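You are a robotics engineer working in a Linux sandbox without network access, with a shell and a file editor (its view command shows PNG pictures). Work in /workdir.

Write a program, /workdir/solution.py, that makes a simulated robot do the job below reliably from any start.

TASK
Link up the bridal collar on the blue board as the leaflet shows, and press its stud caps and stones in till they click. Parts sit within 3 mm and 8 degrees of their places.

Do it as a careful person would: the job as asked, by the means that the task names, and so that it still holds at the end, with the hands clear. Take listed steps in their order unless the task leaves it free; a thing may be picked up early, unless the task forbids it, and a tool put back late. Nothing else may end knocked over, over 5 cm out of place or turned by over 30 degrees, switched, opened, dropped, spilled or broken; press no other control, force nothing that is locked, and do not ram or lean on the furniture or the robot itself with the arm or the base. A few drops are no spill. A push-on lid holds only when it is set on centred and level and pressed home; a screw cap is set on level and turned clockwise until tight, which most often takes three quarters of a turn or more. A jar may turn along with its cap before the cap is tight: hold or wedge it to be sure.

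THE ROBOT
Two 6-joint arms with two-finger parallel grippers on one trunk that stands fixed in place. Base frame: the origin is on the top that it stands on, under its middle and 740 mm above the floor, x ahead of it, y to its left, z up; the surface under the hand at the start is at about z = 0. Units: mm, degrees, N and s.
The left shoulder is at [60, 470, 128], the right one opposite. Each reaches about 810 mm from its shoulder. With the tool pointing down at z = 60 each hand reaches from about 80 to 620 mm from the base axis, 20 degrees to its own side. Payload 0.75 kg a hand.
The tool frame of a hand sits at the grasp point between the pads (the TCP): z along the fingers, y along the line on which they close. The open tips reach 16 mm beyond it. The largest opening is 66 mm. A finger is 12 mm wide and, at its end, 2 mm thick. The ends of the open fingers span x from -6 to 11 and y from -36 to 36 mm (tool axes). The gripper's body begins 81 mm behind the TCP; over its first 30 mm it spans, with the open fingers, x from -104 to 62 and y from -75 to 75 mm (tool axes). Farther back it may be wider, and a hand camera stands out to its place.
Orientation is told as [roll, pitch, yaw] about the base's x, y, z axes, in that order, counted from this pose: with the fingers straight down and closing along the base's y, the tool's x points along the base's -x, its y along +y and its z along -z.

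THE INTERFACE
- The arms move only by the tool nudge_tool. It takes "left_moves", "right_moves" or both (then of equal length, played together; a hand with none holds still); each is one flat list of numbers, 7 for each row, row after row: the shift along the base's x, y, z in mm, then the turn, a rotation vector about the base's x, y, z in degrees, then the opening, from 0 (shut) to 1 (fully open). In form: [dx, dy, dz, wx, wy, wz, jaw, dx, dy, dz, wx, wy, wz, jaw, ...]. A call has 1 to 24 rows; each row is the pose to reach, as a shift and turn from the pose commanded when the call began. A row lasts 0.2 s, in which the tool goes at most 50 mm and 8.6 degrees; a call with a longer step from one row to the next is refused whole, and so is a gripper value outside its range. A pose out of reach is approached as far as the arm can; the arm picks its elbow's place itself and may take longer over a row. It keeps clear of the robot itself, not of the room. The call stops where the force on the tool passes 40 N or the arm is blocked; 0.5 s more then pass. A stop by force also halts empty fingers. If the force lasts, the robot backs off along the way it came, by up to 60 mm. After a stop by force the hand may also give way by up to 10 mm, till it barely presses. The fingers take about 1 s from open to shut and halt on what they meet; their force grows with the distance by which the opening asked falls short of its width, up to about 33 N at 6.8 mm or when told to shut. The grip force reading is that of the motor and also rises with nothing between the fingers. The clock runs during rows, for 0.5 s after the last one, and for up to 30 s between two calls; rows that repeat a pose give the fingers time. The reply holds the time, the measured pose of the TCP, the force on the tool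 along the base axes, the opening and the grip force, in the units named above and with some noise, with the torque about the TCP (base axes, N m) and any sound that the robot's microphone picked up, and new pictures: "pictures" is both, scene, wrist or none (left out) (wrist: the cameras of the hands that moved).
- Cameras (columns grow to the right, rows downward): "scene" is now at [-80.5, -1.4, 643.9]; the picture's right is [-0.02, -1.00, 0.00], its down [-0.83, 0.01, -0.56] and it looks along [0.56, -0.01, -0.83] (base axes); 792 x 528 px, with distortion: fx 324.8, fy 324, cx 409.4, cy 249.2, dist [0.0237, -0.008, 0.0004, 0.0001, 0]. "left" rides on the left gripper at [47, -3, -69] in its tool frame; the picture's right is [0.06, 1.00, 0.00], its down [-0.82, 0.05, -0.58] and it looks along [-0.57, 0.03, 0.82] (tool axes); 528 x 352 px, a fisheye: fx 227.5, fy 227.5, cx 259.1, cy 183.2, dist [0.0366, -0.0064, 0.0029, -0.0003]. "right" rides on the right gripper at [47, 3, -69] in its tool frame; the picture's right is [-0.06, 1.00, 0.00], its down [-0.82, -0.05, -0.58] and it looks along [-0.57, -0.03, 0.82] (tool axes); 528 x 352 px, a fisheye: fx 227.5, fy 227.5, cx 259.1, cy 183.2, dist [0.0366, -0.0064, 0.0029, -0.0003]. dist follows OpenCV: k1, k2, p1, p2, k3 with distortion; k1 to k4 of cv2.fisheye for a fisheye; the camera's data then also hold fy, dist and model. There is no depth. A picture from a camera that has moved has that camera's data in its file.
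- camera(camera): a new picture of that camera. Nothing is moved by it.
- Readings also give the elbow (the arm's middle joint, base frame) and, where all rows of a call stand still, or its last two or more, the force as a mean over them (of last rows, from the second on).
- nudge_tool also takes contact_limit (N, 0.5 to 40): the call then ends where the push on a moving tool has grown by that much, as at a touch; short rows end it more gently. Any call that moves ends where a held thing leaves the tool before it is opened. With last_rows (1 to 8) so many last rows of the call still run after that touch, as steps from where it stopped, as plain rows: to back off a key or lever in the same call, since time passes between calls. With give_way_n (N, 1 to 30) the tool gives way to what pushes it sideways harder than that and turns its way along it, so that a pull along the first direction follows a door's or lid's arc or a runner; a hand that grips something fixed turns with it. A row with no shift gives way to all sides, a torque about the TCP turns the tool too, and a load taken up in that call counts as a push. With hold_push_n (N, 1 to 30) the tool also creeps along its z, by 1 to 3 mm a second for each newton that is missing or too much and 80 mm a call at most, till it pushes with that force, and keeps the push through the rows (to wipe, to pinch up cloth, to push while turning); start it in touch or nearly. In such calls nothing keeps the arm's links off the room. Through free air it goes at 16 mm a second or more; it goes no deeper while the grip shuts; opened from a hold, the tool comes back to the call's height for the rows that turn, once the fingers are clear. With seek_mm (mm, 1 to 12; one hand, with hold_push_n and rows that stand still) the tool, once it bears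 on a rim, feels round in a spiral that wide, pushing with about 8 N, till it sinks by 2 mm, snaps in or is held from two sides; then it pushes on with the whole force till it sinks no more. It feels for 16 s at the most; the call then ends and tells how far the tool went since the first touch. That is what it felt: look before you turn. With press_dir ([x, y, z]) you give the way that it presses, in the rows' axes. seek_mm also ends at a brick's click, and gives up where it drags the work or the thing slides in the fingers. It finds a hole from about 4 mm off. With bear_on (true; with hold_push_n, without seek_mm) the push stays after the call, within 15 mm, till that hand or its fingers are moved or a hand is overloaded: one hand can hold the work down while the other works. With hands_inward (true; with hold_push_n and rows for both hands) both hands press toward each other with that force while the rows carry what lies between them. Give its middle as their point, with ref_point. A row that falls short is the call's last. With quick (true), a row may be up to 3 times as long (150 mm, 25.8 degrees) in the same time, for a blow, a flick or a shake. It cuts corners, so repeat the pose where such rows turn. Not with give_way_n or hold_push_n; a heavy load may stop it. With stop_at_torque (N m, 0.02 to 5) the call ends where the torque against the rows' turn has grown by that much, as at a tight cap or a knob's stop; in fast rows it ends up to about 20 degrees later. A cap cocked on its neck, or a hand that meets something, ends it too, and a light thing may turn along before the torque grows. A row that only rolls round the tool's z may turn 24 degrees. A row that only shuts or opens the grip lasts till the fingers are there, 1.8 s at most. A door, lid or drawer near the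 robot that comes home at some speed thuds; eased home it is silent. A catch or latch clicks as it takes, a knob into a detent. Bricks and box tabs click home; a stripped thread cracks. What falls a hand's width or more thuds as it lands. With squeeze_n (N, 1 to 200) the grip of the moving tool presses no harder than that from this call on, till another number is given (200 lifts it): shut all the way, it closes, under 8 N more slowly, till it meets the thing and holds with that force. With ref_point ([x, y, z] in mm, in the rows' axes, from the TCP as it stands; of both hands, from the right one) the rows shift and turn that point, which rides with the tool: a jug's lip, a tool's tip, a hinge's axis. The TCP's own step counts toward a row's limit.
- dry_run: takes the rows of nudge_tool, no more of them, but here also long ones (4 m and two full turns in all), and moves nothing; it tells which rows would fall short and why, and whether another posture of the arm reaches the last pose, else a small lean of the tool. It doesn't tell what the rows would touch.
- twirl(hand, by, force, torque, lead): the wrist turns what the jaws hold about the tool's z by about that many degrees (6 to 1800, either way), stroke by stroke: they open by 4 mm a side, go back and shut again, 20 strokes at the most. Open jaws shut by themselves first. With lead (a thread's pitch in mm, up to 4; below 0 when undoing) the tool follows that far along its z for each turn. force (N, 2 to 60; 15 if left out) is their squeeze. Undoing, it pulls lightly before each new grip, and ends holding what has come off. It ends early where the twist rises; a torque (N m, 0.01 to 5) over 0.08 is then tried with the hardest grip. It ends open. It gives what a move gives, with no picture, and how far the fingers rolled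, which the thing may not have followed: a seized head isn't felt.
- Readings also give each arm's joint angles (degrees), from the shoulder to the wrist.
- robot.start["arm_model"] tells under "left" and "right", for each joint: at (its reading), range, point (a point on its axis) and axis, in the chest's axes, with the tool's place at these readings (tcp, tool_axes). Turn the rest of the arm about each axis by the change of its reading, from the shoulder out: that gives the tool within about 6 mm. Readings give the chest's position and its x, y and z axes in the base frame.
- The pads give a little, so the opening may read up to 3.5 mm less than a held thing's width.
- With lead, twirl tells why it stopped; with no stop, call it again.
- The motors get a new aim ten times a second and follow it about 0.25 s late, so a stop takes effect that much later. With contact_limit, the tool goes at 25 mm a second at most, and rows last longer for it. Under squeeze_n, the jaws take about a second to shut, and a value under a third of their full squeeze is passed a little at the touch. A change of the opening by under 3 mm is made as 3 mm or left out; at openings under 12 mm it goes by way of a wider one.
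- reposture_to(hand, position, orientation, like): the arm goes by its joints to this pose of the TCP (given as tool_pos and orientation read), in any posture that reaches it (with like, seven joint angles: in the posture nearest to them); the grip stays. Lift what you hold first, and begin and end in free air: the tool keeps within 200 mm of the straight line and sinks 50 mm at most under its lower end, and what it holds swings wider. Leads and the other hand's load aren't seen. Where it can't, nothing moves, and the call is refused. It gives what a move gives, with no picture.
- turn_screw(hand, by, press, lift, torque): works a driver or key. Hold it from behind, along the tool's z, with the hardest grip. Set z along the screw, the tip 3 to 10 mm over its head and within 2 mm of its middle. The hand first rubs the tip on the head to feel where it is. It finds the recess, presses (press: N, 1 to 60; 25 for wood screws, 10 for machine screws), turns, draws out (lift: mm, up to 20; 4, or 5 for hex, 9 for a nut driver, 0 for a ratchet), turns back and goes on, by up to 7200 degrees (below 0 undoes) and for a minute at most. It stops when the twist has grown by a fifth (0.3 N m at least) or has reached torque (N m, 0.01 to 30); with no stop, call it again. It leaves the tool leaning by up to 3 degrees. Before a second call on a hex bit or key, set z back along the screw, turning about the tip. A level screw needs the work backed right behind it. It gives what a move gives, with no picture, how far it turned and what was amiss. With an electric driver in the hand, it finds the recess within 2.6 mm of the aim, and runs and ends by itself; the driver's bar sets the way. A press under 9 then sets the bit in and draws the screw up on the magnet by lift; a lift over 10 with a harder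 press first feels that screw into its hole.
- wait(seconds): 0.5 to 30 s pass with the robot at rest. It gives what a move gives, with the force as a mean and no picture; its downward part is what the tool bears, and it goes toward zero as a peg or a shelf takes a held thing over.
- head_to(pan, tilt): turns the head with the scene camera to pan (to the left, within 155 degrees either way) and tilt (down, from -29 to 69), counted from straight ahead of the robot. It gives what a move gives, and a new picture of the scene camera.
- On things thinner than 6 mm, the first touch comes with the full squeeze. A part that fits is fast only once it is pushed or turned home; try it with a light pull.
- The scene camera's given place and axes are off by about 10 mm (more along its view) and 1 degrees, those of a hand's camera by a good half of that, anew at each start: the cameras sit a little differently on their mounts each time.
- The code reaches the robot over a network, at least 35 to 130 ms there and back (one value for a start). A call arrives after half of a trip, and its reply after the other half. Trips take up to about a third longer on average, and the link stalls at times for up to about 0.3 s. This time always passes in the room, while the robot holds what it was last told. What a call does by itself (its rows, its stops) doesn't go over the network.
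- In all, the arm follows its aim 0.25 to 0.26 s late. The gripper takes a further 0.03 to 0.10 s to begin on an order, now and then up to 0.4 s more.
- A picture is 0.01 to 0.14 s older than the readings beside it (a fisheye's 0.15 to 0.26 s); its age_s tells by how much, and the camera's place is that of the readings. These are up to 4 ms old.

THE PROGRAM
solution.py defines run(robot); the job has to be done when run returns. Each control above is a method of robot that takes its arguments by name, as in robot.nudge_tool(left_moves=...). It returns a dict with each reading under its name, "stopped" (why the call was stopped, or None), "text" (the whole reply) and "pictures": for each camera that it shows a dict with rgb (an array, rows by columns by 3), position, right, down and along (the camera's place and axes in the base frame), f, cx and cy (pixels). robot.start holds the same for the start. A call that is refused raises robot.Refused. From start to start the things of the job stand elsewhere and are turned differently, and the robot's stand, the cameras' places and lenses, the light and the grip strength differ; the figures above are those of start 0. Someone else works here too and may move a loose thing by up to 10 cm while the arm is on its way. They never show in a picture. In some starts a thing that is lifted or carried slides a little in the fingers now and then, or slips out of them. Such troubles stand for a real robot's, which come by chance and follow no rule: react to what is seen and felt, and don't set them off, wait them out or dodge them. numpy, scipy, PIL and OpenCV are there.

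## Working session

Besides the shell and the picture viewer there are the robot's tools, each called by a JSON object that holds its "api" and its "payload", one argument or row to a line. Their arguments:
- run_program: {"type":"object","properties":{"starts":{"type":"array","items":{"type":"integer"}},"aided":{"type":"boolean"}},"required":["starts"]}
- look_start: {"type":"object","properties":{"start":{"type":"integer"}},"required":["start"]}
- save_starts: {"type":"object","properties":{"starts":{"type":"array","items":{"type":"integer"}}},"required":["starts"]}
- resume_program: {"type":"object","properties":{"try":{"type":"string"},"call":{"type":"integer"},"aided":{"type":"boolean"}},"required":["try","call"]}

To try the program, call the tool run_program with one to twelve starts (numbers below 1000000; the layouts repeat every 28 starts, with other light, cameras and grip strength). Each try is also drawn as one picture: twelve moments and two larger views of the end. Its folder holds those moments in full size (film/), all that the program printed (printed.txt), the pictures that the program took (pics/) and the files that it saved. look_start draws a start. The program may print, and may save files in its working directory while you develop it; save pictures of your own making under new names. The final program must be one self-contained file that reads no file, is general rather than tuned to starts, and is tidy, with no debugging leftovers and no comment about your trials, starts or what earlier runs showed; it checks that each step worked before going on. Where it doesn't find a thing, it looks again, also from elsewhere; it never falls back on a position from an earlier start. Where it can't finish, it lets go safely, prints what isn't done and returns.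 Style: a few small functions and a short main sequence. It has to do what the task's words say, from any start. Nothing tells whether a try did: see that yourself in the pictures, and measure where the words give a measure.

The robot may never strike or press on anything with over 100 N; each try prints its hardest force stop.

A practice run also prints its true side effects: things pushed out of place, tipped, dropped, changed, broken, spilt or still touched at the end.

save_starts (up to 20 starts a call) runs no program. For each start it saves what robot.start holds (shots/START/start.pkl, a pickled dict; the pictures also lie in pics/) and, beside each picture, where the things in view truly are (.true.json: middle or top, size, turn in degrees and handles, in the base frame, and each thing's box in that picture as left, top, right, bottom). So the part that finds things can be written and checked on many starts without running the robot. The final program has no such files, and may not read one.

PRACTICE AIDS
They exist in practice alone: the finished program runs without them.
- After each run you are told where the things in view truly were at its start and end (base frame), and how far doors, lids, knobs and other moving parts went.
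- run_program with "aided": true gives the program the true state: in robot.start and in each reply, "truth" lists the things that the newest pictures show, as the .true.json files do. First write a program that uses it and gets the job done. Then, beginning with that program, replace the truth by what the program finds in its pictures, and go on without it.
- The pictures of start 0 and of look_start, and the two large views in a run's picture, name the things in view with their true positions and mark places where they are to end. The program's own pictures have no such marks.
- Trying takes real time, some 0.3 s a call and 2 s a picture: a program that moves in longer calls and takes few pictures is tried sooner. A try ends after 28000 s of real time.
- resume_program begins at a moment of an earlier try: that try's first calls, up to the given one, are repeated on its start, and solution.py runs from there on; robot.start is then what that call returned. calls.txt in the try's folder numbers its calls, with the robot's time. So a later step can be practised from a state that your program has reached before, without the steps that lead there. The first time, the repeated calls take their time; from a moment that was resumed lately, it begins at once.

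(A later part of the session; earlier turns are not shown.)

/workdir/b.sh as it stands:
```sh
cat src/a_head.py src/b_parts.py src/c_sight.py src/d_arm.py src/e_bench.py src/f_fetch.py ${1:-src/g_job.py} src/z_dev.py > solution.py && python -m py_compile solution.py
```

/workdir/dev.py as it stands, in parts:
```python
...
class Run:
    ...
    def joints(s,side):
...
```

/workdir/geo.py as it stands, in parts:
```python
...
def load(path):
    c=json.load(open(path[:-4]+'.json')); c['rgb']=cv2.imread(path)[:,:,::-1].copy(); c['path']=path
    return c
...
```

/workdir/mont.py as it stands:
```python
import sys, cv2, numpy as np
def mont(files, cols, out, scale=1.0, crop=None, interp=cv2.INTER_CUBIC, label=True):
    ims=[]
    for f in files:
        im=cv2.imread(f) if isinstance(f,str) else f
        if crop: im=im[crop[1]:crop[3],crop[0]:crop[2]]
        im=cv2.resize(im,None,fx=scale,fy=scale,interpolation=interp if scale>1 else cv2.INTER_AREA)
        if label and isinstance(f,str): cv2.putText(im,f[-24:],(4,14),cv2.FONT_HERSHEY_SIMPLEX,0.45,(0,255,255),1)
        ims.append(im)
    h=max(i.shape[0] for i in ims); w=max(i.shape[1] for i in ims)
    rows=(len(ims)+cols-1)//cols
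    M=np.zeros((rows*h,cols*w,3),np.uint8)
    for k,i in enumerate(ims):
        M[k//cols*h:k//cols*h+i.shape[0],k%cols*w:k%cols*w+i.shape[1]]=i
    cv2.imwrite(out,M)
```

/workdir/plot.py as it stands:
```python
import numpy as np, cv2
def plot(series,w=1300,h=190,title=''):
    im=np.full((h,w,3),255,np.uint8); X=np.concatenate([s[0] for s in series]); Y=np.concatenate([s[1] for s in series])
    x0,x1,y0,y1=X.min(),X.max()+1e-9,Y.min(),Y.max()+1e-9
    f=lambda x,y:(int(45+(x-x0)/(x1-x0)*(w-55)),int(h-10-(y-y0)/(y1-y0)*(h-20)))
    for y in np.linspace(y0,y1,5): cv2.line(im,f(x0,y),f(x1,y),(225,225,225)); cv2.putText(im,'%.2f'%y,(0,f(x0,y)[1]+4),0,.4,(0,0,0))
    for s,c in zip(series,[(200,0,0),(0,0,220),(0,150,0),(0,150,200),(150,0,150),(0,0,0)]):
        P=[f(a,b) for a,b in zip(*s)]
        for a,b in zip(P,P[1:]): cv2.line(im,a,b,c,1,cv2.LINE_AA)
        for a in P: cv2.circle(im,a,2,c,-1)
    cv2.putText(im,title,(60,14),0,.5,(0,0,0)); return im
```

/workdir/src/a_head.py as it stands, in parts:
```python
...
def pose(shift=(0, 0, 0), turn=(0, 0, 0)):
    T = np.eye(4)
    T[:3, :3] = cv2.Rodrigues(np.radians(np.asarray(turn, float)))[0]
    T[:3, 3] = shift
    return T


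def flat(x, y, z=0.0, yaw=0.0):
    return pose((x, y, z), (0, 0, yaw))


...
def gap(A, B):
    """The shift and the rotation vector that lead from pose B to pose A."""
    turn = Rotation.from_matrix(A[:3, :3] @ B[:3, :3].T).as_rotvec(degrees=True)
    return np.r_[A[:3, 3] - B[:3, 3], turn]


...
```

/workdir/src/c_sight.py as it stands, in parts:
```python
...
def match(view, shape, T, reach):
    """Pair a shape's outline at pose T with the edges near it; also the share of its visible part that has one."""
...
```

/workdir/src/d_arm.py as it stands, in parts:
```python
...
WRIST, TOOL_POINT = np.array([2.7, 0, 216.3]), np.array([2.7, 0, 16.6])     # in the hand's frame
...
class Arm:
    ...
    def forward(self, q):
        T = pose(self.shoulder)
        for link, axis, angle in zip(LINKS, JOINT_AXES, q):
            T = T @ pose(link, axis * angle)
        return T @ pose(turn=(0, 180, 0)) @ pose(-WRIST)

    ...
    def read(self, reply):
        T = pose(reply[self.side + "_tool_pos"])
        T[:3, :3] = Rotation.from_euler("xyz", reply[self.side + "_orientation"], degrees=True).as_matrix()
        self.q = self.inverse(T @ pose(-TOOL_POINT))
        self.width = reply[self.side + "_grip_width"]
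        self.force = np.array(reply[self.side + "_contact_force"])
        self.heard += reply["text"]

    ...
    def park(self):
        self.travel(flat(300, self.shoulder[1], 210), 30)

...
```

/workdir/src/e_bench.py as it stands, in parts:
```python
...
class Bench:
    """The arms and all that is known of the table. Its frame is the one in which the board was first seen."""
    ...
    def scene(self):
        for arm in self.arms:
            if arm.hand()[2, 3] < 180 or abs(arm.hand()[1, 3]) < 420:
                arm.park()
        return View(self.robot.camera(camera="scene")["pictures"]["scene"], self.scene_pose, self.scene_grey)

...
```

```bash
cd /workdir && cat > /tmp/a.py <<'E'
exec(open('dev.py').read())
R=Run('014')
for side,rng in (('left',(58,68)),('right',(99,109)),('right',(116,126)),('left',(146,153))):
    A,out=R.joints(side)
    print(side)
    last=None
    for i,aim,q,r in out:
        if rng[0]<=i<=rng[1]:
            if last is not None: print(i,'daim',aim-last[0],'dq',q-last[1],'lead',aim-q, 'rows',len(R.log[i][1][side+'_moves'])//7, r['t'])
        last=aim,q
E
python /tmp/a.py
```

```text
left
58 daim [ 0.16 -0.71 -0.9  -0.17  0.5   0.  ] dq [ 0.06 -0.63 -0.07  0.02  0.14 -0.12] lead [ 0.71 -2.21 -1.03 -0.98  0.25  0.84] rows 2 108.2
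60 daim [-0.03  3.92  1.67  0.01 -2.28 -0.09] dq [ 0.04  1.27  1.01 -0.12 -2.29  0.07] lead [ 0.64  0.44 -0.37 -0.86  0.26  0.68] rows 3 109.6
61 daim [ 0.   -2.63 -0.9   0.    0.69  0.  ] dq [ 0.04 -0.03 -0.47 -0.17  0.78  0.02] lead [ 0.6  -2.16 -0.8  -0.69  0.17  0.66] rows 2 110.8
62 daim [-0.29 -0.04  0.82  0.46 -0.   -0.  ] dq [0.01 0.   0.19 0.28 0.1  0.02] lead [ 0.3  -2.19 -0.17 -0.52  0.07  0.64] rows 2 111.8
63 daim [-0.03 -0.03  0.    0.   -0.38 -0.  ] dq [-0.02 -0.02  0.13  0.08 -0.19  0.05] lead [ 0.28 -2.2  -0.3  -0.6  -0.13  0.59] rows 2 112.8
64 daim [-0.02 -0.02 -0.71  0.    0.    0.  ] dq [-0.01 -0.07  0.04  0.01 -0.11 -0.11] lead [ 0.28 -2.16 -1.04 -0.6  -0.02  0.7 ] rows 2 113.8
65 daim [ 0.    0.   -0.05  0.    0.    0.  ] dq [-0.03 -0.01 -0.28  0.01  0.01 -0.02] lead [ 0.31 -2.15 -0.82 -0.61 -0.03  0.72] rows 2 114.8
66 daim [-0.    0.    0.78  0.    0.   -0.  ] dq [-0.02 -0.12  0.68  0.09 -0.62 -0.08] lead [ 0.33 -2.03 -0.72 -0.7   0.6   0.8 ] rows 2 115.8
67 daim [ 0.02  3.06  0.34 -0.32 -1.01 -0.03] dq [-0.07  0.55  0.09  0.08 -0.56 -0.12] lead [ 0.42  0.49 -0.47 -1.1   0.15  0.9 ] rows 4 117.3
68 daim [0. 0. 0. 0. 0. 0.] dq [-0.01  0.04  0.01 -0.08  0.02  0.01] lead [ 0.43  0.45 -0.48 -1.03  0.13  0.88] rows 2 118.5
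right
99 daim [ -0.54   1.09   5.27   0.06  -6.96 120.15] dq [  0.21   0.28   5.63  -1.07  -7.84 120.45] lead [-0.11  0.9  -1.08  0.43  0.61 -0.18] rows 24 169.8
101 daim [-0.64  1.58  0.95 -0.11 -2.36 -1.63] dq [-0.5   1.47  0.89 -0.07 -2.09 -1.31] lead [-0.24  1.01 -1.02  0.39  0.34 -0.5 ] rows 4 171.4
102 daim [-0.06  0.14 -0.19  0.65  0.17 -0.45] dq [-0.16  0.02 -0.03  0.46  0.   -0.8 ] lead [-0.14  1.13 -1.18  0.58  0.52 -0.15] rows 2 172.4
103 daim [-0.02  0.1  -0.15  0.2   0.16  0.  ] dq [-0.01 -0.05  0.09  0.05 -0.13 -0.03] lead [-0.15  1.28 -1.41  0.73  0.8  -0.12] rows 2 173.4
104 daim [-0.02  0.1  -0.08  0.15  0.09  0.  ] dq [0. 0. 0. 0. 0. 0.] lead [-0.16  1.38 -1.48  0.89  0.89 -0.12] rows 2 174.4
105 daim [-0.02  0.09 -0.06  0.14  0.07  0.  ] dq [-0.13  0.06 -0.11  0.33  0.11  0.08] lead [-0.05  1.42 -1.43  0.7   0.85 -0.2 ] rows 2 175.4
106 daim [ 0.68  0.08 -0.03  0.06  0.04 -0.  ] dq [ 0.07  0.15 -0.28 -0.1   0.3   0.09] lead [ 0.57  1.34 -1.19  0.86  0.59 -0.29] rows 2 176.4
107 daim [ 0.    0.04  0.39  0.09 -0.    0.  ] dq [ 0.01 -0.    0.03 -0.   -0.02  0.01] lead [ 0.56  1.39 -0.82  0.95  0.62 -0.3 ] rows 2 177.4
109 daim [0. 0. 0. 0. 0. 0.] dq [ 0.26  0.    0.18  0.09 -0.13  0.04] lead [ 0.29  1.39 -1.    0.86  0.75 -0.34] rows 2 178.8
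right
116 daim [ 0.06  2.71  0.17 -0.66 -0.08  0.52] dq [ 0.29  0.23  0.43 -0.81 -0.21  0.65] lead [ 0.6   0.76 -0.13 -1.21 -0.57  1.12] rows 2 188.3
118 daim [-0.59  1.77  0.8   0.73 -2.11 -0.7 ] dq [-0.1   2.03  0.71  0.25 -2.06 -0.29] lead [ 0.11  0.5  -0.04 -0.73 -0.62  0.71] rows 3 189.7
119 daim [-0.08 -2.6   0.03 -0.    0.   -0.  ] dq [-0.12 -0.32 -0.01  0.28  0.02  0.04] lead [ 0.16 -1.77  0.01 -1.01 -0.64  0.67] rows 2 190.7
120 daim [ 0.    0.    0.03 -0.72 -0.    0.  ] dq [-0.08 -0.16  0.19 -0.62 -0.31 -0.18] lead [ 0.23 -1.62 -0.14 -1.11 -0.32  0.85] rows 2 191.7
121 daim [ 0.54  2.48  0.    0.66  0.91 -0.  ] dq [ 0.13  0.18 -0.01  0.55  0.7  -0.03] lead [ 0.64  0.68 -0.13 -0.99 -0.1   0.87] rows 2 192.7
122 daim [-0.55  0.    0.   -0.61 -0.99  0.  ] dq [-0.05  0.1   0.01 -0.55 -0.47  0.01] lead [ 0.14  0.58 -0.14 -1.05 -0.62  0.86] rows 2 193.8
123 daim [ 0.   -2.46 -0.    0.47  0.   -0.  ] dq [-0.11 -0.07  0.04  0.32 -0.01 -0.07] lead [ 0.25 -1.81 -0.18 -0.9  -0.61  0.93] rows 2 194.8
124 daim [ 0.52 -0.   -1.01 -0.    0.    0.  ] dq [ 0.26 -0.29 -0.27  0.05 -0.16  0.03] lead [ 0.51 -1.52 -0.92 -0.96 -0.45  0.9 ] rows 2 195.8
125 daim [-0.54  3.09  1.47 -0.39 -1.09  0.6 ] dq [-0.15  0.95  0.62 -0.33 -1.03  0.62] lead [ 0.12  0.62 -0.07 -1.03 -0.51  0.88] rows 5 197.4
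126 daim [0. 0. 0. 0. 0. 0.] dq [-0.05  0.2   0.04  0.04  0.04 -0.06] lead [ 0.17  0.42 -0.1  -1.07 -0.56  0.94] rows 2 198.6
left
147 daim [ 0.87  1.47  0.76 -1.64 -1.97  1.25] dq [ 0.73  1.81  0.46 -1.75 -1.81  1.32] lead [ 0.51  0.64 -0.19 -0.63 -0.23  0.68] rows 3 229.3
148 daim [ 0.2  -2.35  0.12  0.   -0.    0.41] dq [ 0.23  0.06  0.24 -0.14 -0.26  0.27] lead [ 0.48 -1.77 -0.3  -0.49  0.04  0.82] rows 2 230.3
149 daim [ 0.   -0.3  -0.   -0.    0.42  0.  ] dq [-0.01 -0.2   0.05 -0.    0.15 -0.  ] lead [ 0.49 -1.87 -0.35 -0.49  0.3   0.82] rows 2 231.3
150 daim [ 0.   -0.09  0.    0.    0.    0.  ] dq [ 0.   -0.02 -0.02 -0.    0.05  0.  ] lead [ 0.49 -1.93 -0.33 -0.49  0.26  0.82] rows 2 232.3
151 daim [-0.   -0.06  0.    0.    0.   -0.  ] dq [ 0.   -0.21  0.12  0.11 -0.08  0.05] lead [ 0.49 -1.77 -0.45 -0.6   0.34  0.77] rows 2 233.4
152 daim [-0.    3.1   0.49 -0.09 -1.49  0.04] dq [ 0.04  0.67  0.35 -0.07 -1.07  0.02] lead [ 0.46  0.66 -0.32 -0.62 -0.08  0.78] rows 4 234.8
153 daim [0. 0. 0. 0. 0. 0.] dq [ 0.01 -0.02  0.02  0.    0.    0.01] lead [ 0.45  0.69 -0.34 -0.62 -0.08  0.78] rows 2 236.8
```

```bash
cd /workdir && python -c "
import json,glob,collections,numpy as np
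rows=[]
for s in range(28):
    f=glob.glob(f'shots/{s}/pics/*scene.true.json')[0]
    j=json.load(open(f))
    L=j if isinstance(j,list) else j.get('things',j)
    for t in L:
        c=np.array(t['centre'][:2])
        dl,dr=np.linalg.norm(c-(60,470)),np.linalg.norm(c-(60,-470))
        rows.append((s,t['name'],c,round(min(dl,dr)),round(np.linalg.norm(c))))
print('near shoulder'); [print(r) for r in sorted(rows,key=lambda r:r[3])[:14]]
print('far'); [print(r) for r in sorted(rows,key=lambda r:-r[3])[:14]]
print('pole'); [print(r) for r in sorted(rows,key=lambda r:r[4])[:10]]
"; cat t_scene.py; cat explib.py | head -60
```

```text
near shoulder
(23, 'blue cabochon', array([ 100., -367.]), 110, 380)
(24, 'stud cap', array([ 190., -471.]), 130, 508)
(26, 'green cabochon', array([ 115., -352.]), 130, 370)
(10, 'green cabochon', array([ 190., -438.]), 134, 477)
(27, 'blue cabochon', array([  97., -599.]), 134, 607)
(7, 'green cabochon', array([ 181., -406.]), 137, 445)
(18, 'stud cap', array([  36., -335.]), 137, 337)
(27, 'red cabochon', array([ 157., -370.]), 139, 402)
(22, 'green cabochon', array([ 199., -454.]), 140, 496)
(11, 'blue cabochon', array([ 120., -342.]), 141, 362)
(8, 'stud cap', array([ 156., -364.]), 143, 396)
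(21, 'blue cabochon', array([  20., -332.]), 144, 333)
(1, 'stud cap', array([ 204., -455.]), 145, 499)
(9, 'stud cap', array([ 206., -446.]), 148, 491)
far
(12, 'blue cabochon', array([462.,  16.]), 606, 462)
(21, 'left end plate', array([583., 170.]), 603, 607)
(26, 'left end plate', array([435.,   5.]), 597, 435)
(15, 'stud cap', array([405.,  -2.]), 581, 405)
(27, 'left end plate', array([446.,  84.]), 546, 454)
(1, 'stud cap', array([396.,  43.]), 543, 398)
(11, 'stud cap', array([ 592., -364.]), 542, 695)
(24, 'left end plate', array([461., 114.]), 536, 475)
(26, 'white cabochon', array([354., -28.]), 531, 355)
(9, 'red cabochon', array([394., -59.]), 530, 398)
(10, 'white cabochon', array([354.,  31.]), 528, 355)
(18, 'green cabochon', array([ 454., -132.]), 519, 473)
(12, 'white cabochon', array([ 452., -131.]), 518, 471)
(6, 'red cabochon', array([ 553., -317.]), 516, 637)
pole
(13, 'green cabochon', array([ 70., -35.]), 435, 78)
(5, 'white cabochon', array([86.,  3.]), 468, 86)
(14, 'green cabochon', array([72., 60.]), 410, 94)
(6, 'white cabochon', array([ 96., -13.]), 458, 97)
(17, 'stud cap', array([ 95., -21.]), 450, 97)
(19, 'stud cap', array([101.,   3.]), 469, 101)
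(14, 'stud cap', array([105.,  -4.]), 468, 105)
(5, 'stud cap', array([ 90., -64.]), 407, 110)
(12, 'green cabochon', array([ 84., -73.]), 398, 111)
(25, 'green cabochon', array([98., 55.]), 417, 112)
import geo, json, time, sys
for f in 'a_head b_parts c_sight'.split(): exec(open(f'src/{f}.py').read())
from mont import mont
np.set_printoptions(precision=2,suppress=True,linewidth=200)
N={'long pendant plate':PENDANT,'left end plate':LEFT_END,'right end plate':RIGHT_END,'link plate':LINK,'stud cap':CAP,'red cabochon':RED,'white cabochon':WHITE,'green cabochon':GREEN,'blue cabochon':BLUE}
OFF={PENDANT:(0.5,32.5),LINK:(-.5,13),RIGHT_END:(-16,8),LEFT_END:(16,8)}
ims=[]
for i in range(int(sys.argv[1]),int(sys.argv[2])):
    c=geo.load(f'shots/{i}/pics/000_scene.png'); T=geo.campose(c)
    v=View(c,T,1); grey=np.nanmedian(v.from_above((300,-330,0),(150,120),4)[1],(0,1)); v=View(c,T,grey)
    B,sh=spot_board(v); tr=json.load(open(f'shots/{i}/pics/000_scene.true.json'))['things']
    out=[]; Bl=flat(*B[:2,3],FELT_HEIGHT,yaw_of(B)); v.T=Bl@inv(B)@v.T; e=gap(B,Bl); B=Bl; L=spot_leaflets(v,B); F=L[L[:,2]==0]; errs=[]
    for n,p in N.items():
        true=[flat(*t['centre'][:2],0,t['yaw'])@flat(*OFF.get(p,(0,0))) for t in tr if t['name']==n]
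        C=(spot_plate if isinstance(p,Plate) else spot_round)(v,p,(290,0,0),(340,560))
        C=[(s,S) for s,S in C if not ((abs(F[:,1]-S[1,3])<5)&(F[:,0]<S[0,3])).any()]
        errs+=[min(np.linalg.norm(gap(S,t)[:2]) for s,S in C) for t in true]
        hit=[any(np.linalg.norm(gap(S,t)[:2])<48 and (isinstance(p,Round) or abs(gap(S,t)[5])<20) for t in true) for s,S in C]
        ok=all(hit[:len(true)])
        out.append(n[:2]+('' if ok else '!!')+' %.2f/%.2f'%(min([s for (s,S),h in zip(C,hit) if h]+[9]),max([s for (s,S),h in zip(C,hit) if not h]+[0])))
    print(i,B[:2,3].round(),round(yaw_of(B),1),round(sh,2),e[2:5].round(1),int(np.median(errs)),int(max(errs)),' '.join(out))
    L=spot_leaflets(v,B); im=c['rgb'].copy()
    for u in v.pixels(L[L[:,2]%90==0]): cv2.circle(im,tuple(u.round().astype(int)),1,(255,0,0),-1)
    ims.append(im[:,:,::-1])
mont(ims[:12],3,'v/a.png',0.65)
import numpy as np, pickle, cv2
from scipy.spatial.transform import Rotation as Rot
LOG=[]
class Arm:
    def __init__(s,robot,side):
        s.robot=robot; s.side=side; s.r=robot.start; s.jaw=1.
        s.p,s.R=s.pose()
    def pose(s):
        return np.array(s.r[s.side+'_tool_pos']), Rot.from_euler('xyz',s.r[s.side+'_orientation'],degrees=True)
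    def path(s,poses,jaw=None,pic=None,tag='',**kw):
        if jaw is not None: s.jaw=jaw
        rows=[]
        for p,R in poses: rows+=list(p-s.p)+list((R*s.R.inv()).as_rotvec(degrees=True))+[s.jaw]
        if pic: kw['pictures']=pic
        s.r=s.robot.nudge_tool(**{s.side+'_moves':[float(x) for x in rows]},**kw)
        s.p,s.R=poses[-1]
        LOG.append((s.side,tag,s.p.copy(),s.R.as_matrix(),s.r))
        extra=[l for l in s.r['text'].split('\n') if not l.startswith(('t:','left','right','chest','head','pictures'))]
        if extra: print(len(LOG),extra)
        return s.r
    def go(s,p,e=None,hold=0,**kw):
        p=np.array(p,float); R=s.R if e is None else e if isinstance(e,Rot) else Rot.from_euler('xyz',e,degrees=True)
        d=p-s.p; w=(R*s.R.inv()).as_rotvec(degrees=True)
        n=int(max(1,np.ceil(np.linalg.norm(d)/35),np.ceil(np.linalg.norm(w)/8)))
        return s.path([(s.p+d*i/n,Rot.from_rotvec(w*i/n,degrees=True)*s.R) for i in list(range(1,n+1))+[n]*hold],**kw)
```

```bash
cd /workdir && cat > src/x_dry.py <<'E'

def run(robot):
    bench = Bench(robot)
    arm = bench.arms[1]
    arm.park()
    def tool(q):
        return arm.forward(q) @ pose(TOOL_POINT)
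    shown = 0
    for bearing in (0, 65):
      for r in (105, 120, 135, 150, 165):
        for yaw in (0, 90, 160):
            out = []
            for lean in (-15, 0, 15, 30):
                F = flat(60, -470, 0, bearing) @ pose((r, 0, 6), (0, lean, 0)) @ flat(0, 0, 0, yaw)
                up = flat(60, -470, 0, bearing) @ flat(280, 0, 70, yaw)
                rows = [np.r_[gap(tool(arm.joints(T)), tool(arm.aim)), 0.45] for T in (up, F @ pose((0, 0, 20)), F)]
                rep = robot._r.dry_run(right_moves=np.ravel(rows).tolist())
                if shown < 2: print(rep); shown += 1
                out.append(rep['text'].replace('\n', ' ')[:150])
            print(bearing, r, yaw, out)
E
sh b.sh src/x_dry.py
```

```text
(no output)
```

{"api": "run_program", "payload": {
  "starts": [23]
}}

```text
start 23: the program ran to its end; ended at 11 s after 121 calls; force stops 0; side effects: none; picture: runs/015_start23/film.png
truly, at the start (base frame, mm): long pendant plate middle [273.0, 167.0, 6.0], turned 88.0 degrees; left end plate middle [449.0, 272.0, 5.0], turned -128.0 degrees; right end plate middle [-14.0, 147.0, 5.0], turned -178.0 degrees; link plate middle [103.0, 211.0, 4.0], turned -13.0 degrees; link plate middle [316.0, 278.0, 4.0], turned -86.0 degrees; stud cap middle [176.0, -185.0, 6.0], turned 163.0 degrees; stud cap middle [403.0, -96.0, 6.0], turned -48.0 degrees; stud cap middle [254.0, -230.0, 6.0], turned 85.0 degrees; stud cap middle [329.0, -399.0, 6.0], turned 53.0 degrees; red cabochon middle [400.0, -151.0, 8.0], turned -39.0 degrees; white cabochon middle [15.0, -205.0, 7.0], turned -93.0 degrees; white cabochon middle [267.0, -366.0, 7.0], turned -96.0 degrees; green cabochon middle [162.0, -243.0, 8.0], turned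 173.0 degrees; green cabochon middle [432.0, -329.0, 8.0], turned -45.0 degrees; blue cabochon middle [100.0, -367.0, 8.0], turned 145.0 degrees; blue cabochon middle [362.0, 145.0, 8.0], turned 12.0 degrees
truly, at the end (base frame, mm): long pendant plate middle [273.0, 167.0, 6.0], turned 88.0 degrees; left end plate middle [449.0, 272.0, 5.0], turned -128.0 degrees; right end plate middle [-14.0, 147.0, 5.0], turned -178.0 degrees; link plate middle [103.0, 211.0, 4.0], turned -13.0 degrees; link plate middle [316.0, 278.0, 4.0], turned -86.0 degrees; stud cap middle [176.0, -185.0, 6.0], turned 163.0 degrees; stud cap middle [403.0, -96.0, 6.0], turned -48.0 degrees; stud cap middle [254.0, -230.0, 6.0], turned 85.0 degrees; stud cap middle [329.0, -399.0, 6.0], turned 53.0 degrees; red cabochon middle [400.0, -151.0, 8.0], turned -39.0 degrees; white cabochon middle [15.0, -205.0, 7.0], turned -93.0 degrees; white cabochon middle [267.0, -366.0, 7.0], turned -96.0 degrees; green cabochon middle [162.0, -243.0, 8.0], turned 173.0 degrees; green cabochon middle [432.0, -329.0, 8.0], turned -45.0 degrees; blue cabochon middle [100.0, -367.0, 8.0], turned 145.0 degrees; blue cabochon middle [362.0, 145.0, 8.0], turned 12.0 degrees
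nd 0.0 degrees; no clear posture reaches the last po", 'every row is in reach', 'every row is in reach', 'every row is in reach']
65 150 90 ["right hand would fall short: row 2, 3 (row 2: the arm would meet the robot's body; short by 35.0 mm and 4.0 degrees; no clear posture reaches the last", "right hand would fall short: row 2, 3 (row 2: the arm would meet the robot's body; short by 16.0 mm and 0.0 degrees; no clear posture reaches the last", "right hand would fall short: row 3 (row 3: the arm would meet the robot's body; short by 10.0 mm and 0.0 degrees; no clear posture reaches the last po", 'every row is in reach']
65 150 160 ['right hand would fall short: row 1, 2, 3 (row 1: joint 6 at its end (1 is at the shoulder); short by 44.0 mm and 19.0 degrees; no clear posture reache', 'right hand would fall short: row 1, 2, 3 (row 1: joint 6 at its end (1 is at the shoulder); short by 44.0 mm and 19.0 degrees; no clear posture reache', 'right hand would fall short: row 1, 2, 3 (row 1: joint 6 at its end (1 is at the shoulder); short by 44.0 mm and 19.0 degrees; another posture of the ', 'right hand would fall short: row 1, 2, 3 (row 1: joint 6 at its end (1 is at the shoulder); short by 44.0 mm and 19.0 degrees; another posture of the ']
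65 165 0 ["right hand would fall short: row 3 (row 3: the arm would meet the robot's body; short by 6.0 mm and 0.0 degrees; no clear posture reaches the last pos", 'every row is in reach', 'every row is in reach', 'every row is in reach']
65 165 90 ["right hand would fall short: row 2, 3 (row 2: the arm would meet the robot's body; short by 22.0 mm and 3.0 degrees; no clear posture reaches the last", "right hand would fall short: row 3 (row 3: the arm would meet the robot's body; short by 20.0 mm and 0.0 degrees; no clear posture reaches the last po", 'every row is in reach', 'every row is in reach']
65 165 160 ['right hand would fall short: row 1, 2, 3 (row 1: joint 6 at its end (1 is at the shoulder); short by 44.0 mm and 19.0 degrees; no clear posture reache', 'right hand would fall short: row 1, 2, 3 (row 1: joint 6 at its end (1 is at the shoulder); short by 44.0 mm and 19.0 degrees; another posture of the ', 'right hand would fall short: row 1, 2, 3 (row 1: joint 6 at its end (1 is at the shoulder); short by 44.0 mm and 19.0 degrees; another posture of the ', 'right hand would fall short: row 1, 2, 3 (row 1: joint 6 at its end (1 is at the shoulder); short by 44.0 mm and 19.0 degrees; another posture of the ']
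cpu 0.6
```

```bash
cd /workdir && head -c 900 runs/015_start23/printed.txt; echo; python - <<'E'
import re
for l in open('runs/015_start23/printed.txt'):
    m=re.match(r'(\d+) (\d+) (\d+) (\[.*\])',l)
    if m:
        out=[]
        for t in eval(m[4]):
            k=re.search(r'row (\d): (.{22}).*?short by ([\d.]+)',t)
            out.append('ok' if 'every' in t else f"r{k[1]} {'body' if 'arm would' in k[2] else k[2][:8]} {k[3]}")
        print(m[1],m[2],m[3],out)
E
```

```text
{'stopped': None, 'text': "right hand would fall short: row 2, 3 (row 2: the arm would meet the robot's body; short by 39.0 mm and 3.0 degrees; no clear posture reaches the last pose from here)", 'right hand would fall short': "row 2, 3 (row 2: the arm would meet the robot's body; short by 39.0 mm and 3.0 degrees; no clear posture reaches the last pose from here)", 'pictures': {}}
{'stopped': None, 'text': "right hand would fall short: row 2, 3 (row 2: the arm would meet the robot's body; short by 22.0 mm and 0.0 degrees; no clear posture reaches the last pose from here)", 'right hand would fall short': "row 2, 3 (row 2: the arm would meet the robot's body; short by 22.0 mm and 0.0 degrees; no clear posture reaches the last pose from here)", 'pictures': {}}
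0 105 0 ["right hand would fall short: row 2, 3 (row 2: the arm would meet the robot's body; short by 39.0 mm and 3.0 degrees; no cl
0 105 0 ['r2 body 39.0', 'r2 body 22.0', 'r2 body 9.0', 'r3 body 22.0']
0 105 90 ['r2 body 76.0', 'r2 body 59.0', 'r2 body 43.0', 'r2 body 28.0']
0 105 160 ['r2 body 61.0', 'r2 body 41.0', 'r2 body 25.0', 'r2 body 12.0']
0 120 0 ['r2 body 25.0', 'r2 body 8.0', 'ok', 'ok']
0 120 90 ['r2 body 63.0', 'r2 body 45.0', 'r2 body 28.0', 'r2 body 12.0']
0 120 160 ['r2 body 45.0', 'r2 body 28.0', 'r2 body 9.0', 'r3 body 14.0']
0 135 0 ['r2 body 15.0', 'r3 body 9.0', 'ok', 'ok']
0 135 90 ['r2 body 49.0', 'r2 body 30.0', 'r2 body 14.0', 'r3 body 12.0']
0 135 160 ['r2 body 33.0', 'r2 body 14.0', 'r3 body 4.0', 'ok']
0 150 0 ['r2 body 5.0', 'ok', 'ok', 'ok']
0 150 90 ['r2 body 37.0', 'r2 body 17.0', 'r3 body 13.0', 'ok']
0 150 160 ['r2 body 21.0', 'r3 body 18.0', 'ok', 'ok']
0 165 0 ['r3 body 4.0', 'ok', 'ok', 'ok']
0 165 90 ['r2 body 24.0', 'r2 body 4.0', 'ok', 'ok']
0 165 160 ['r2 body 11.0', 'ok', 'ok', 'ok']
65 105 0 ['r2 body 37.0', 'r2 body 21.0', 'r2 body 8.0', 'r3 body 22.0']
65 105 90 ['r2 body 74.0', 'r2 body 58.0', 'r2 body 42.0', 'r2 body 27.0']
65 105 160 ['r1 joint 6  44.0', 'r1 joint 6  44.0', 'r1 joint 6  44.0', 'r1 joint 6  44.0']
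65 120 0 ['r2 body 24.0', 'r2 body 7.0', 'ok', 'ok']
65 120 90 ['r2 body 60.0', 'r2 body 45.0', 'r2 body 27.0', 'r2 body 11.0']
65 120 160 ['r1 joint 6  44.0', 'r1 joint 6  44.0', 'r1 joint 6  44.0', 'r1 joint 6  44.0']
65 135 0 ['r2 body 13.0', 'r3 body 5.0', 'ok', 'ok']
65 135 90 ['r2 body 48.0', 'r2 body 30.0', 'r2 body 12.0', 'r3 body 11.0']
65 135 160 ['r1 joint 6  44.0', 'r1 joint 6  44.0', 'r1 joint 6  44.0', 'r1 joint 6  44.0']
65 150 0 ['r3 body 19.0', 'ok', 'ok', 'ok']
65 150 90 ['r2 body 35.0', 'r2 body 16.0', 'r3 body 10.0', 'ok']
65 150 160 ['r1 joint 6  44.0', 'r1 joint 6  44.0', 'r1 joint 6  44.0', 'r1 joint 6  44.0']
65 165 0 ['r3 body 6.0', 'ok', 'ok', 'ok']
65 165 90 ['r2 body 22.0', 'r3 body 20.0', 'ok', 'ok']
65 165 160 ['r1 joint 6  44.0', 'r1 joint 6  44.0', 'r1 joint 6  44.0', 'r1 joint 6  44.0']
```

```bash
cd /workdir && python -c "
import cv2
im=cv2.imread('shots/23/pics/000_scene.png')[240:528,480:792]
cv2.imwrite('v/a.png',cv2.resize(im,None,fx=3,fy=3,interpolation=cv2.INTER_CUBIC))"
```

```text
(no output)
```

View /workdir/v/a.png

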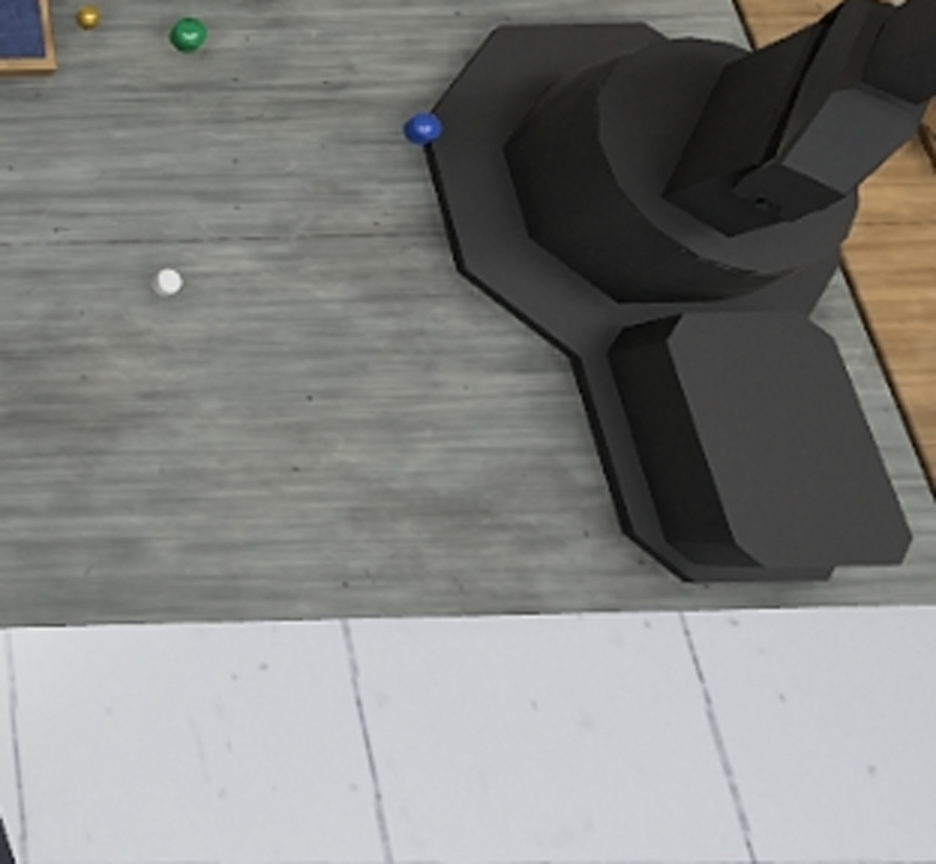

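```bash
cd /workdir && cat > src/x_dry.py <<'E'

def run(robot):
    import re
    bench = Bench(robot)
    arm = bench.arms[1]
    arm.park()
    def tool(q):
        return arm.forward(q) @ pose(TOOL_POINT)
    for bearing, z in ((68, 6), (68, 12), (0, 6), (108, 6)):
      for yaw in (0, 15, -15, 30) if (bearing, z) == (68, 6) else (0,):
        out = []
        for lean in (0, 10, 20, 30, 40, 50):
            Ts = [flat(60, -470, 0, bearing) @ pose((r, 0, z), (0, lean, 0)) @ flat(0, 0, 0, yaw) for r in (260, *range(165, 98, -3))]
            rows = [np.r_[gap(tool(arm.joints(T)), tool(arm.aim)), 0.4] for T in Ts]
            t = robot._r.dry_run(right_moves=np.ravel(rows).tolist())['text']
            k = re.search(r'\(row (\d+): (.{12})', t)
            out.append((165 - 3 * (int(k[1]) - 3), k[2]) if k else 'ok')
        print(bearing, z, yaw, out)
    for yaw in (45, 60, 90, 120, 150, 170):
        out = []
        for lean in (0, 10, 20, 30):
            Ts = [flat(60, -470, 0, 0) @ pose((r, 0, 6), (0, lean, 0)) @ flat(0, 0, 0, yaw) for r in (260, *range(200, 110, -4))]
            rows = [np.r_[gap(tool(arm.joints(T)), tool(arm.aim)), 0.4] for T in Ts]
            t = robot._r.dry_run(right_moves=np.ravel(rows).tolist())['text']
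            k = re.search(r'\(row (\d+): (.{12})', t)
            out.append((200 - 4 * (int(k[1]) - 3), k[2]) if k else 'ok')
        print(yaw, out)
E
sh b.sh src/x_dry.py
```

```text
(no output)
```

{"api": "run_program", "payload": {
  "starts": [23]
}}

```text
start 23: the program ran to its end; ended at 8 s after 67 calls; force stops 0; side effects: none; picture: runs/016_start23/film.png
truly, at the start (base frame, mm): long pendant plate middle [273.0, 167.0, 6.0], turned 88.0 degrees; left end plate middle [449.0, 272.0, 5.0], turned -128.0 degrees; right end plate middle [-14.0, 147.0, 5.0], turned -178.0 degrees; link plate middle [103.0, 211.0, 4.0], turned -13.0 degrees; link plate middle [316.0, 278.0, 4.0], turned -86.0 degrees; stud cap middle [176.0, -185.0, 6.0], turned 163.0 degrees; stud cap middle [403.0, -96.0, 6.0], turned -48.0 degrees; stud cap middle [254.0, -230.0, 6.0], turned 85.0 degrees; stud cap middle [329.0, -399.0, 6.0], turned 53.0 degrees; red cabochon middle [400.0, -151.0, 8.0], turned -39.0 degrees; white cabochon middle [15.0, -205.0, 7.0], turned -93.0 degrees; white cabochon middle [267.0, -366.0, 7.0], turned -96.0 degrees; green cabochon middle [162.0, -243.0, 8.0], turned 173.0 degrees; green cabochon middle [432.0, -329.0, 8.0], turned -45.0 degrees; blue cabochon middle [100.0, -367.0, 8.0], turned 145.0 degrees; blue cabochon middle [362.0, 145.0, 8.0], turned 12.0 degrees
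truly, at the end (base frame, mm): long pendant plate middle [273.0, 167.0, 6.0], turned 88.0 degrees; left end plate middle [449.0, 272.0, 5.0], turned -128.0 degrees; right end plate middle [-14.0, 147.0, 5.0], turned -178.0 degrees; link plate middle [103.0, 211.0, 4.0], turned -13.0 degrees; link plate middle [316.0, 278.0, 4.0], turned -86.0 degrees; stud cap middle [176.0, -185.0, 6.0], turned 163.0 degrees; stud cap middle [403.0, -96.0, 6.0], turned -48.0 degrees; stud cap middle [254.0, -230.0, 6.0], turned 85.0 degrees; stud cap middle [329.0, -399.0, 6.0], turned 53.0 degrees; red cabochon middle [400.0, -151.0, 8.0], turned -39.0 degrees; white cabochon middle [15.0, -205.0, 7.0], turned -93.0 degrees; white cabochon middle [267.0, -366.0, 7.0], turned -96.0 degrees; green cabochon middle [162.0, -243.0, 8.0], turned 173.0 degrees; green cabochon middle [432.0, -329.0, 8.0], turned -45.0 degrees; blue cabochon middle [100.0, -367.0, 8.0], turned 145.0 degrees; blue cabochon middle [362.0, 145.0, 8.0], turned 12.0 degrees
68 6 0 [(135, 'the arm woul'), (120, 'the arm woul'), (111, 'the arm woul'), (108, 'the arm woul'), (105, 'the arm woul'), 'ok']
68 6 15 [(138, 'the arm woul'), (126, 'the arm woul'), (114, 'the arm woul'), (111, 'the arm woul'), (108, 'the arm woul'), (105, 'the arm woul')]
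68 6 -15 [(147, 'the arm woul'), (135, 'the arm woul'), (123, 'the arm woul'), (117, 'the arm woul'), (114, 'the arm woul'), (111, 'the arm woul')]
68 6 30 [(153, 'the arm woul'), (141, 'the arm woul'), (126, 'the arm woul'), (120, 'the arm woul'), (114, 'the arm woul'), (114, 'the arm woul')]
68 12 0 [(132, 'the arm woul'), (120, 'the arm woul'), (111, 'the arm woul'), (111, 'the arm woul'), (108, 'the arm woul'), (105, 'the arm woul')]
0 6 0 [(135, 'the arm woul'), (123, 'the arm woul'), (114, 'the arm woul'), (108, 'the arm woul'), (105, 'the arm woul'), (102, 'the arm woul')]
108 6 0 [(129, 'the arm woul'), (117, 'the arm woul'), (108, 'the arm woul'), (105, 'the arm woul'), (102, 'the arm woul'), 'ok']
45 [(168, 'the arm woul'), (156, 'the arm woul'), (140, 'the arm woul'), (132, 'the arm woul')]
60 [(168, 'the arm woul'), (156, 'the arm woul'), (144, 'the arm woul'), (136, 'the arm woul')]
90 [(172, 'the arm woul'), (160, 'the arm woul'), (144, 'the arm woul'), (140, 'the arm woul')]
120 [(172, 'the arm woul'), (160, 'the arm woul'), (148, 'the arm woul'), (136, 'the arm woul')]
150 [(164, 'the arm woul'), (152, 'the arm woul'), (140, 'the arm woul'), (128, 'the arm woul')]
170 [(148, 'the arm woul'), (132, 'the arm woul'), (120, 'the arm woul'), (116, 'the arm woul')]
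cpu 0.9
```

```bash
cd /workdir && cat runs/016*/printed.txt
```

```text
68 6 0 [(135, 'the arm woul'), (120, 'the arm woul'), (111, 'the arm woul'), (108, 'the arm woul'), (105, 'the arm woul'), 'ok']
68 6 15 [(138, 'the arm woul'), (126, 'the arm woul'), (114, 'the arm woul'), (111, 'the arm woul'), (108, 'the arm woul'), (105, 'the arm woul')]
68 6 -15 [(147, 'the arm woul'), (135, 'the arm woul'), (123, 'the arm woul'), (117, 'the arm woul'), (114, 'the arm woul'), (111, 'the arm woul')]
68 6 30 [(153, 'the arm woul'), (141, 'the arm woul'), (126, 'the arm woul'), (120, 'the arm woul'), (114, 'the arm woul'), (114, 'the arm woul')]
68 12 0 [(132, 'the arm woul'), (120, 'the arm woul'), (111, 'the arm woul'), (111, 'the arm woul'), (108, 'the arm woul'), (105, 'the arm woul')]
0 6 0 [(135, 'the arm woul'), (123, 'the arm woul'), (114, 'the arm woul'), (108, 'the arm woul'), (105, 'the arm woul'), (102, 'the arm woul')]
108 6 0 [(129, 'the arm woul'), (117, 'the arm woul'), (108, 'the arm woul'), (105, 'the arm woul'), (102, 'the arm woul'), 'ok']
45 [(168, 'the arm woul'), (156, 'the arm woul'), (140, 'the arm woul'), (132, 'the arm woul')]
60 [(168, 'the arm woul'), (156, 'the arm woul'), (144, 'the arm woul'), (136, 'the arm woul')]
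90 [(172, 'the arm woul'), (160, 'the arm woul'), (144, 'the arm woul'), (140, 'the arm woul')]
120 [(172, 'the arm woul'), (160, 'the arm woul'), (148, 'the arm woul'), (136, 'the arm woul')]
150 [(164, 'the arm woul'), (152, 'the arm woul'), (140, 'the arm woul'), (128, 'the arm woul')]
170 [(148, 'the arm woul'), (132, 'the arm woul'), (120, 'the arm woul'), (116, 'the arm woul')]
cpu 0.9
```

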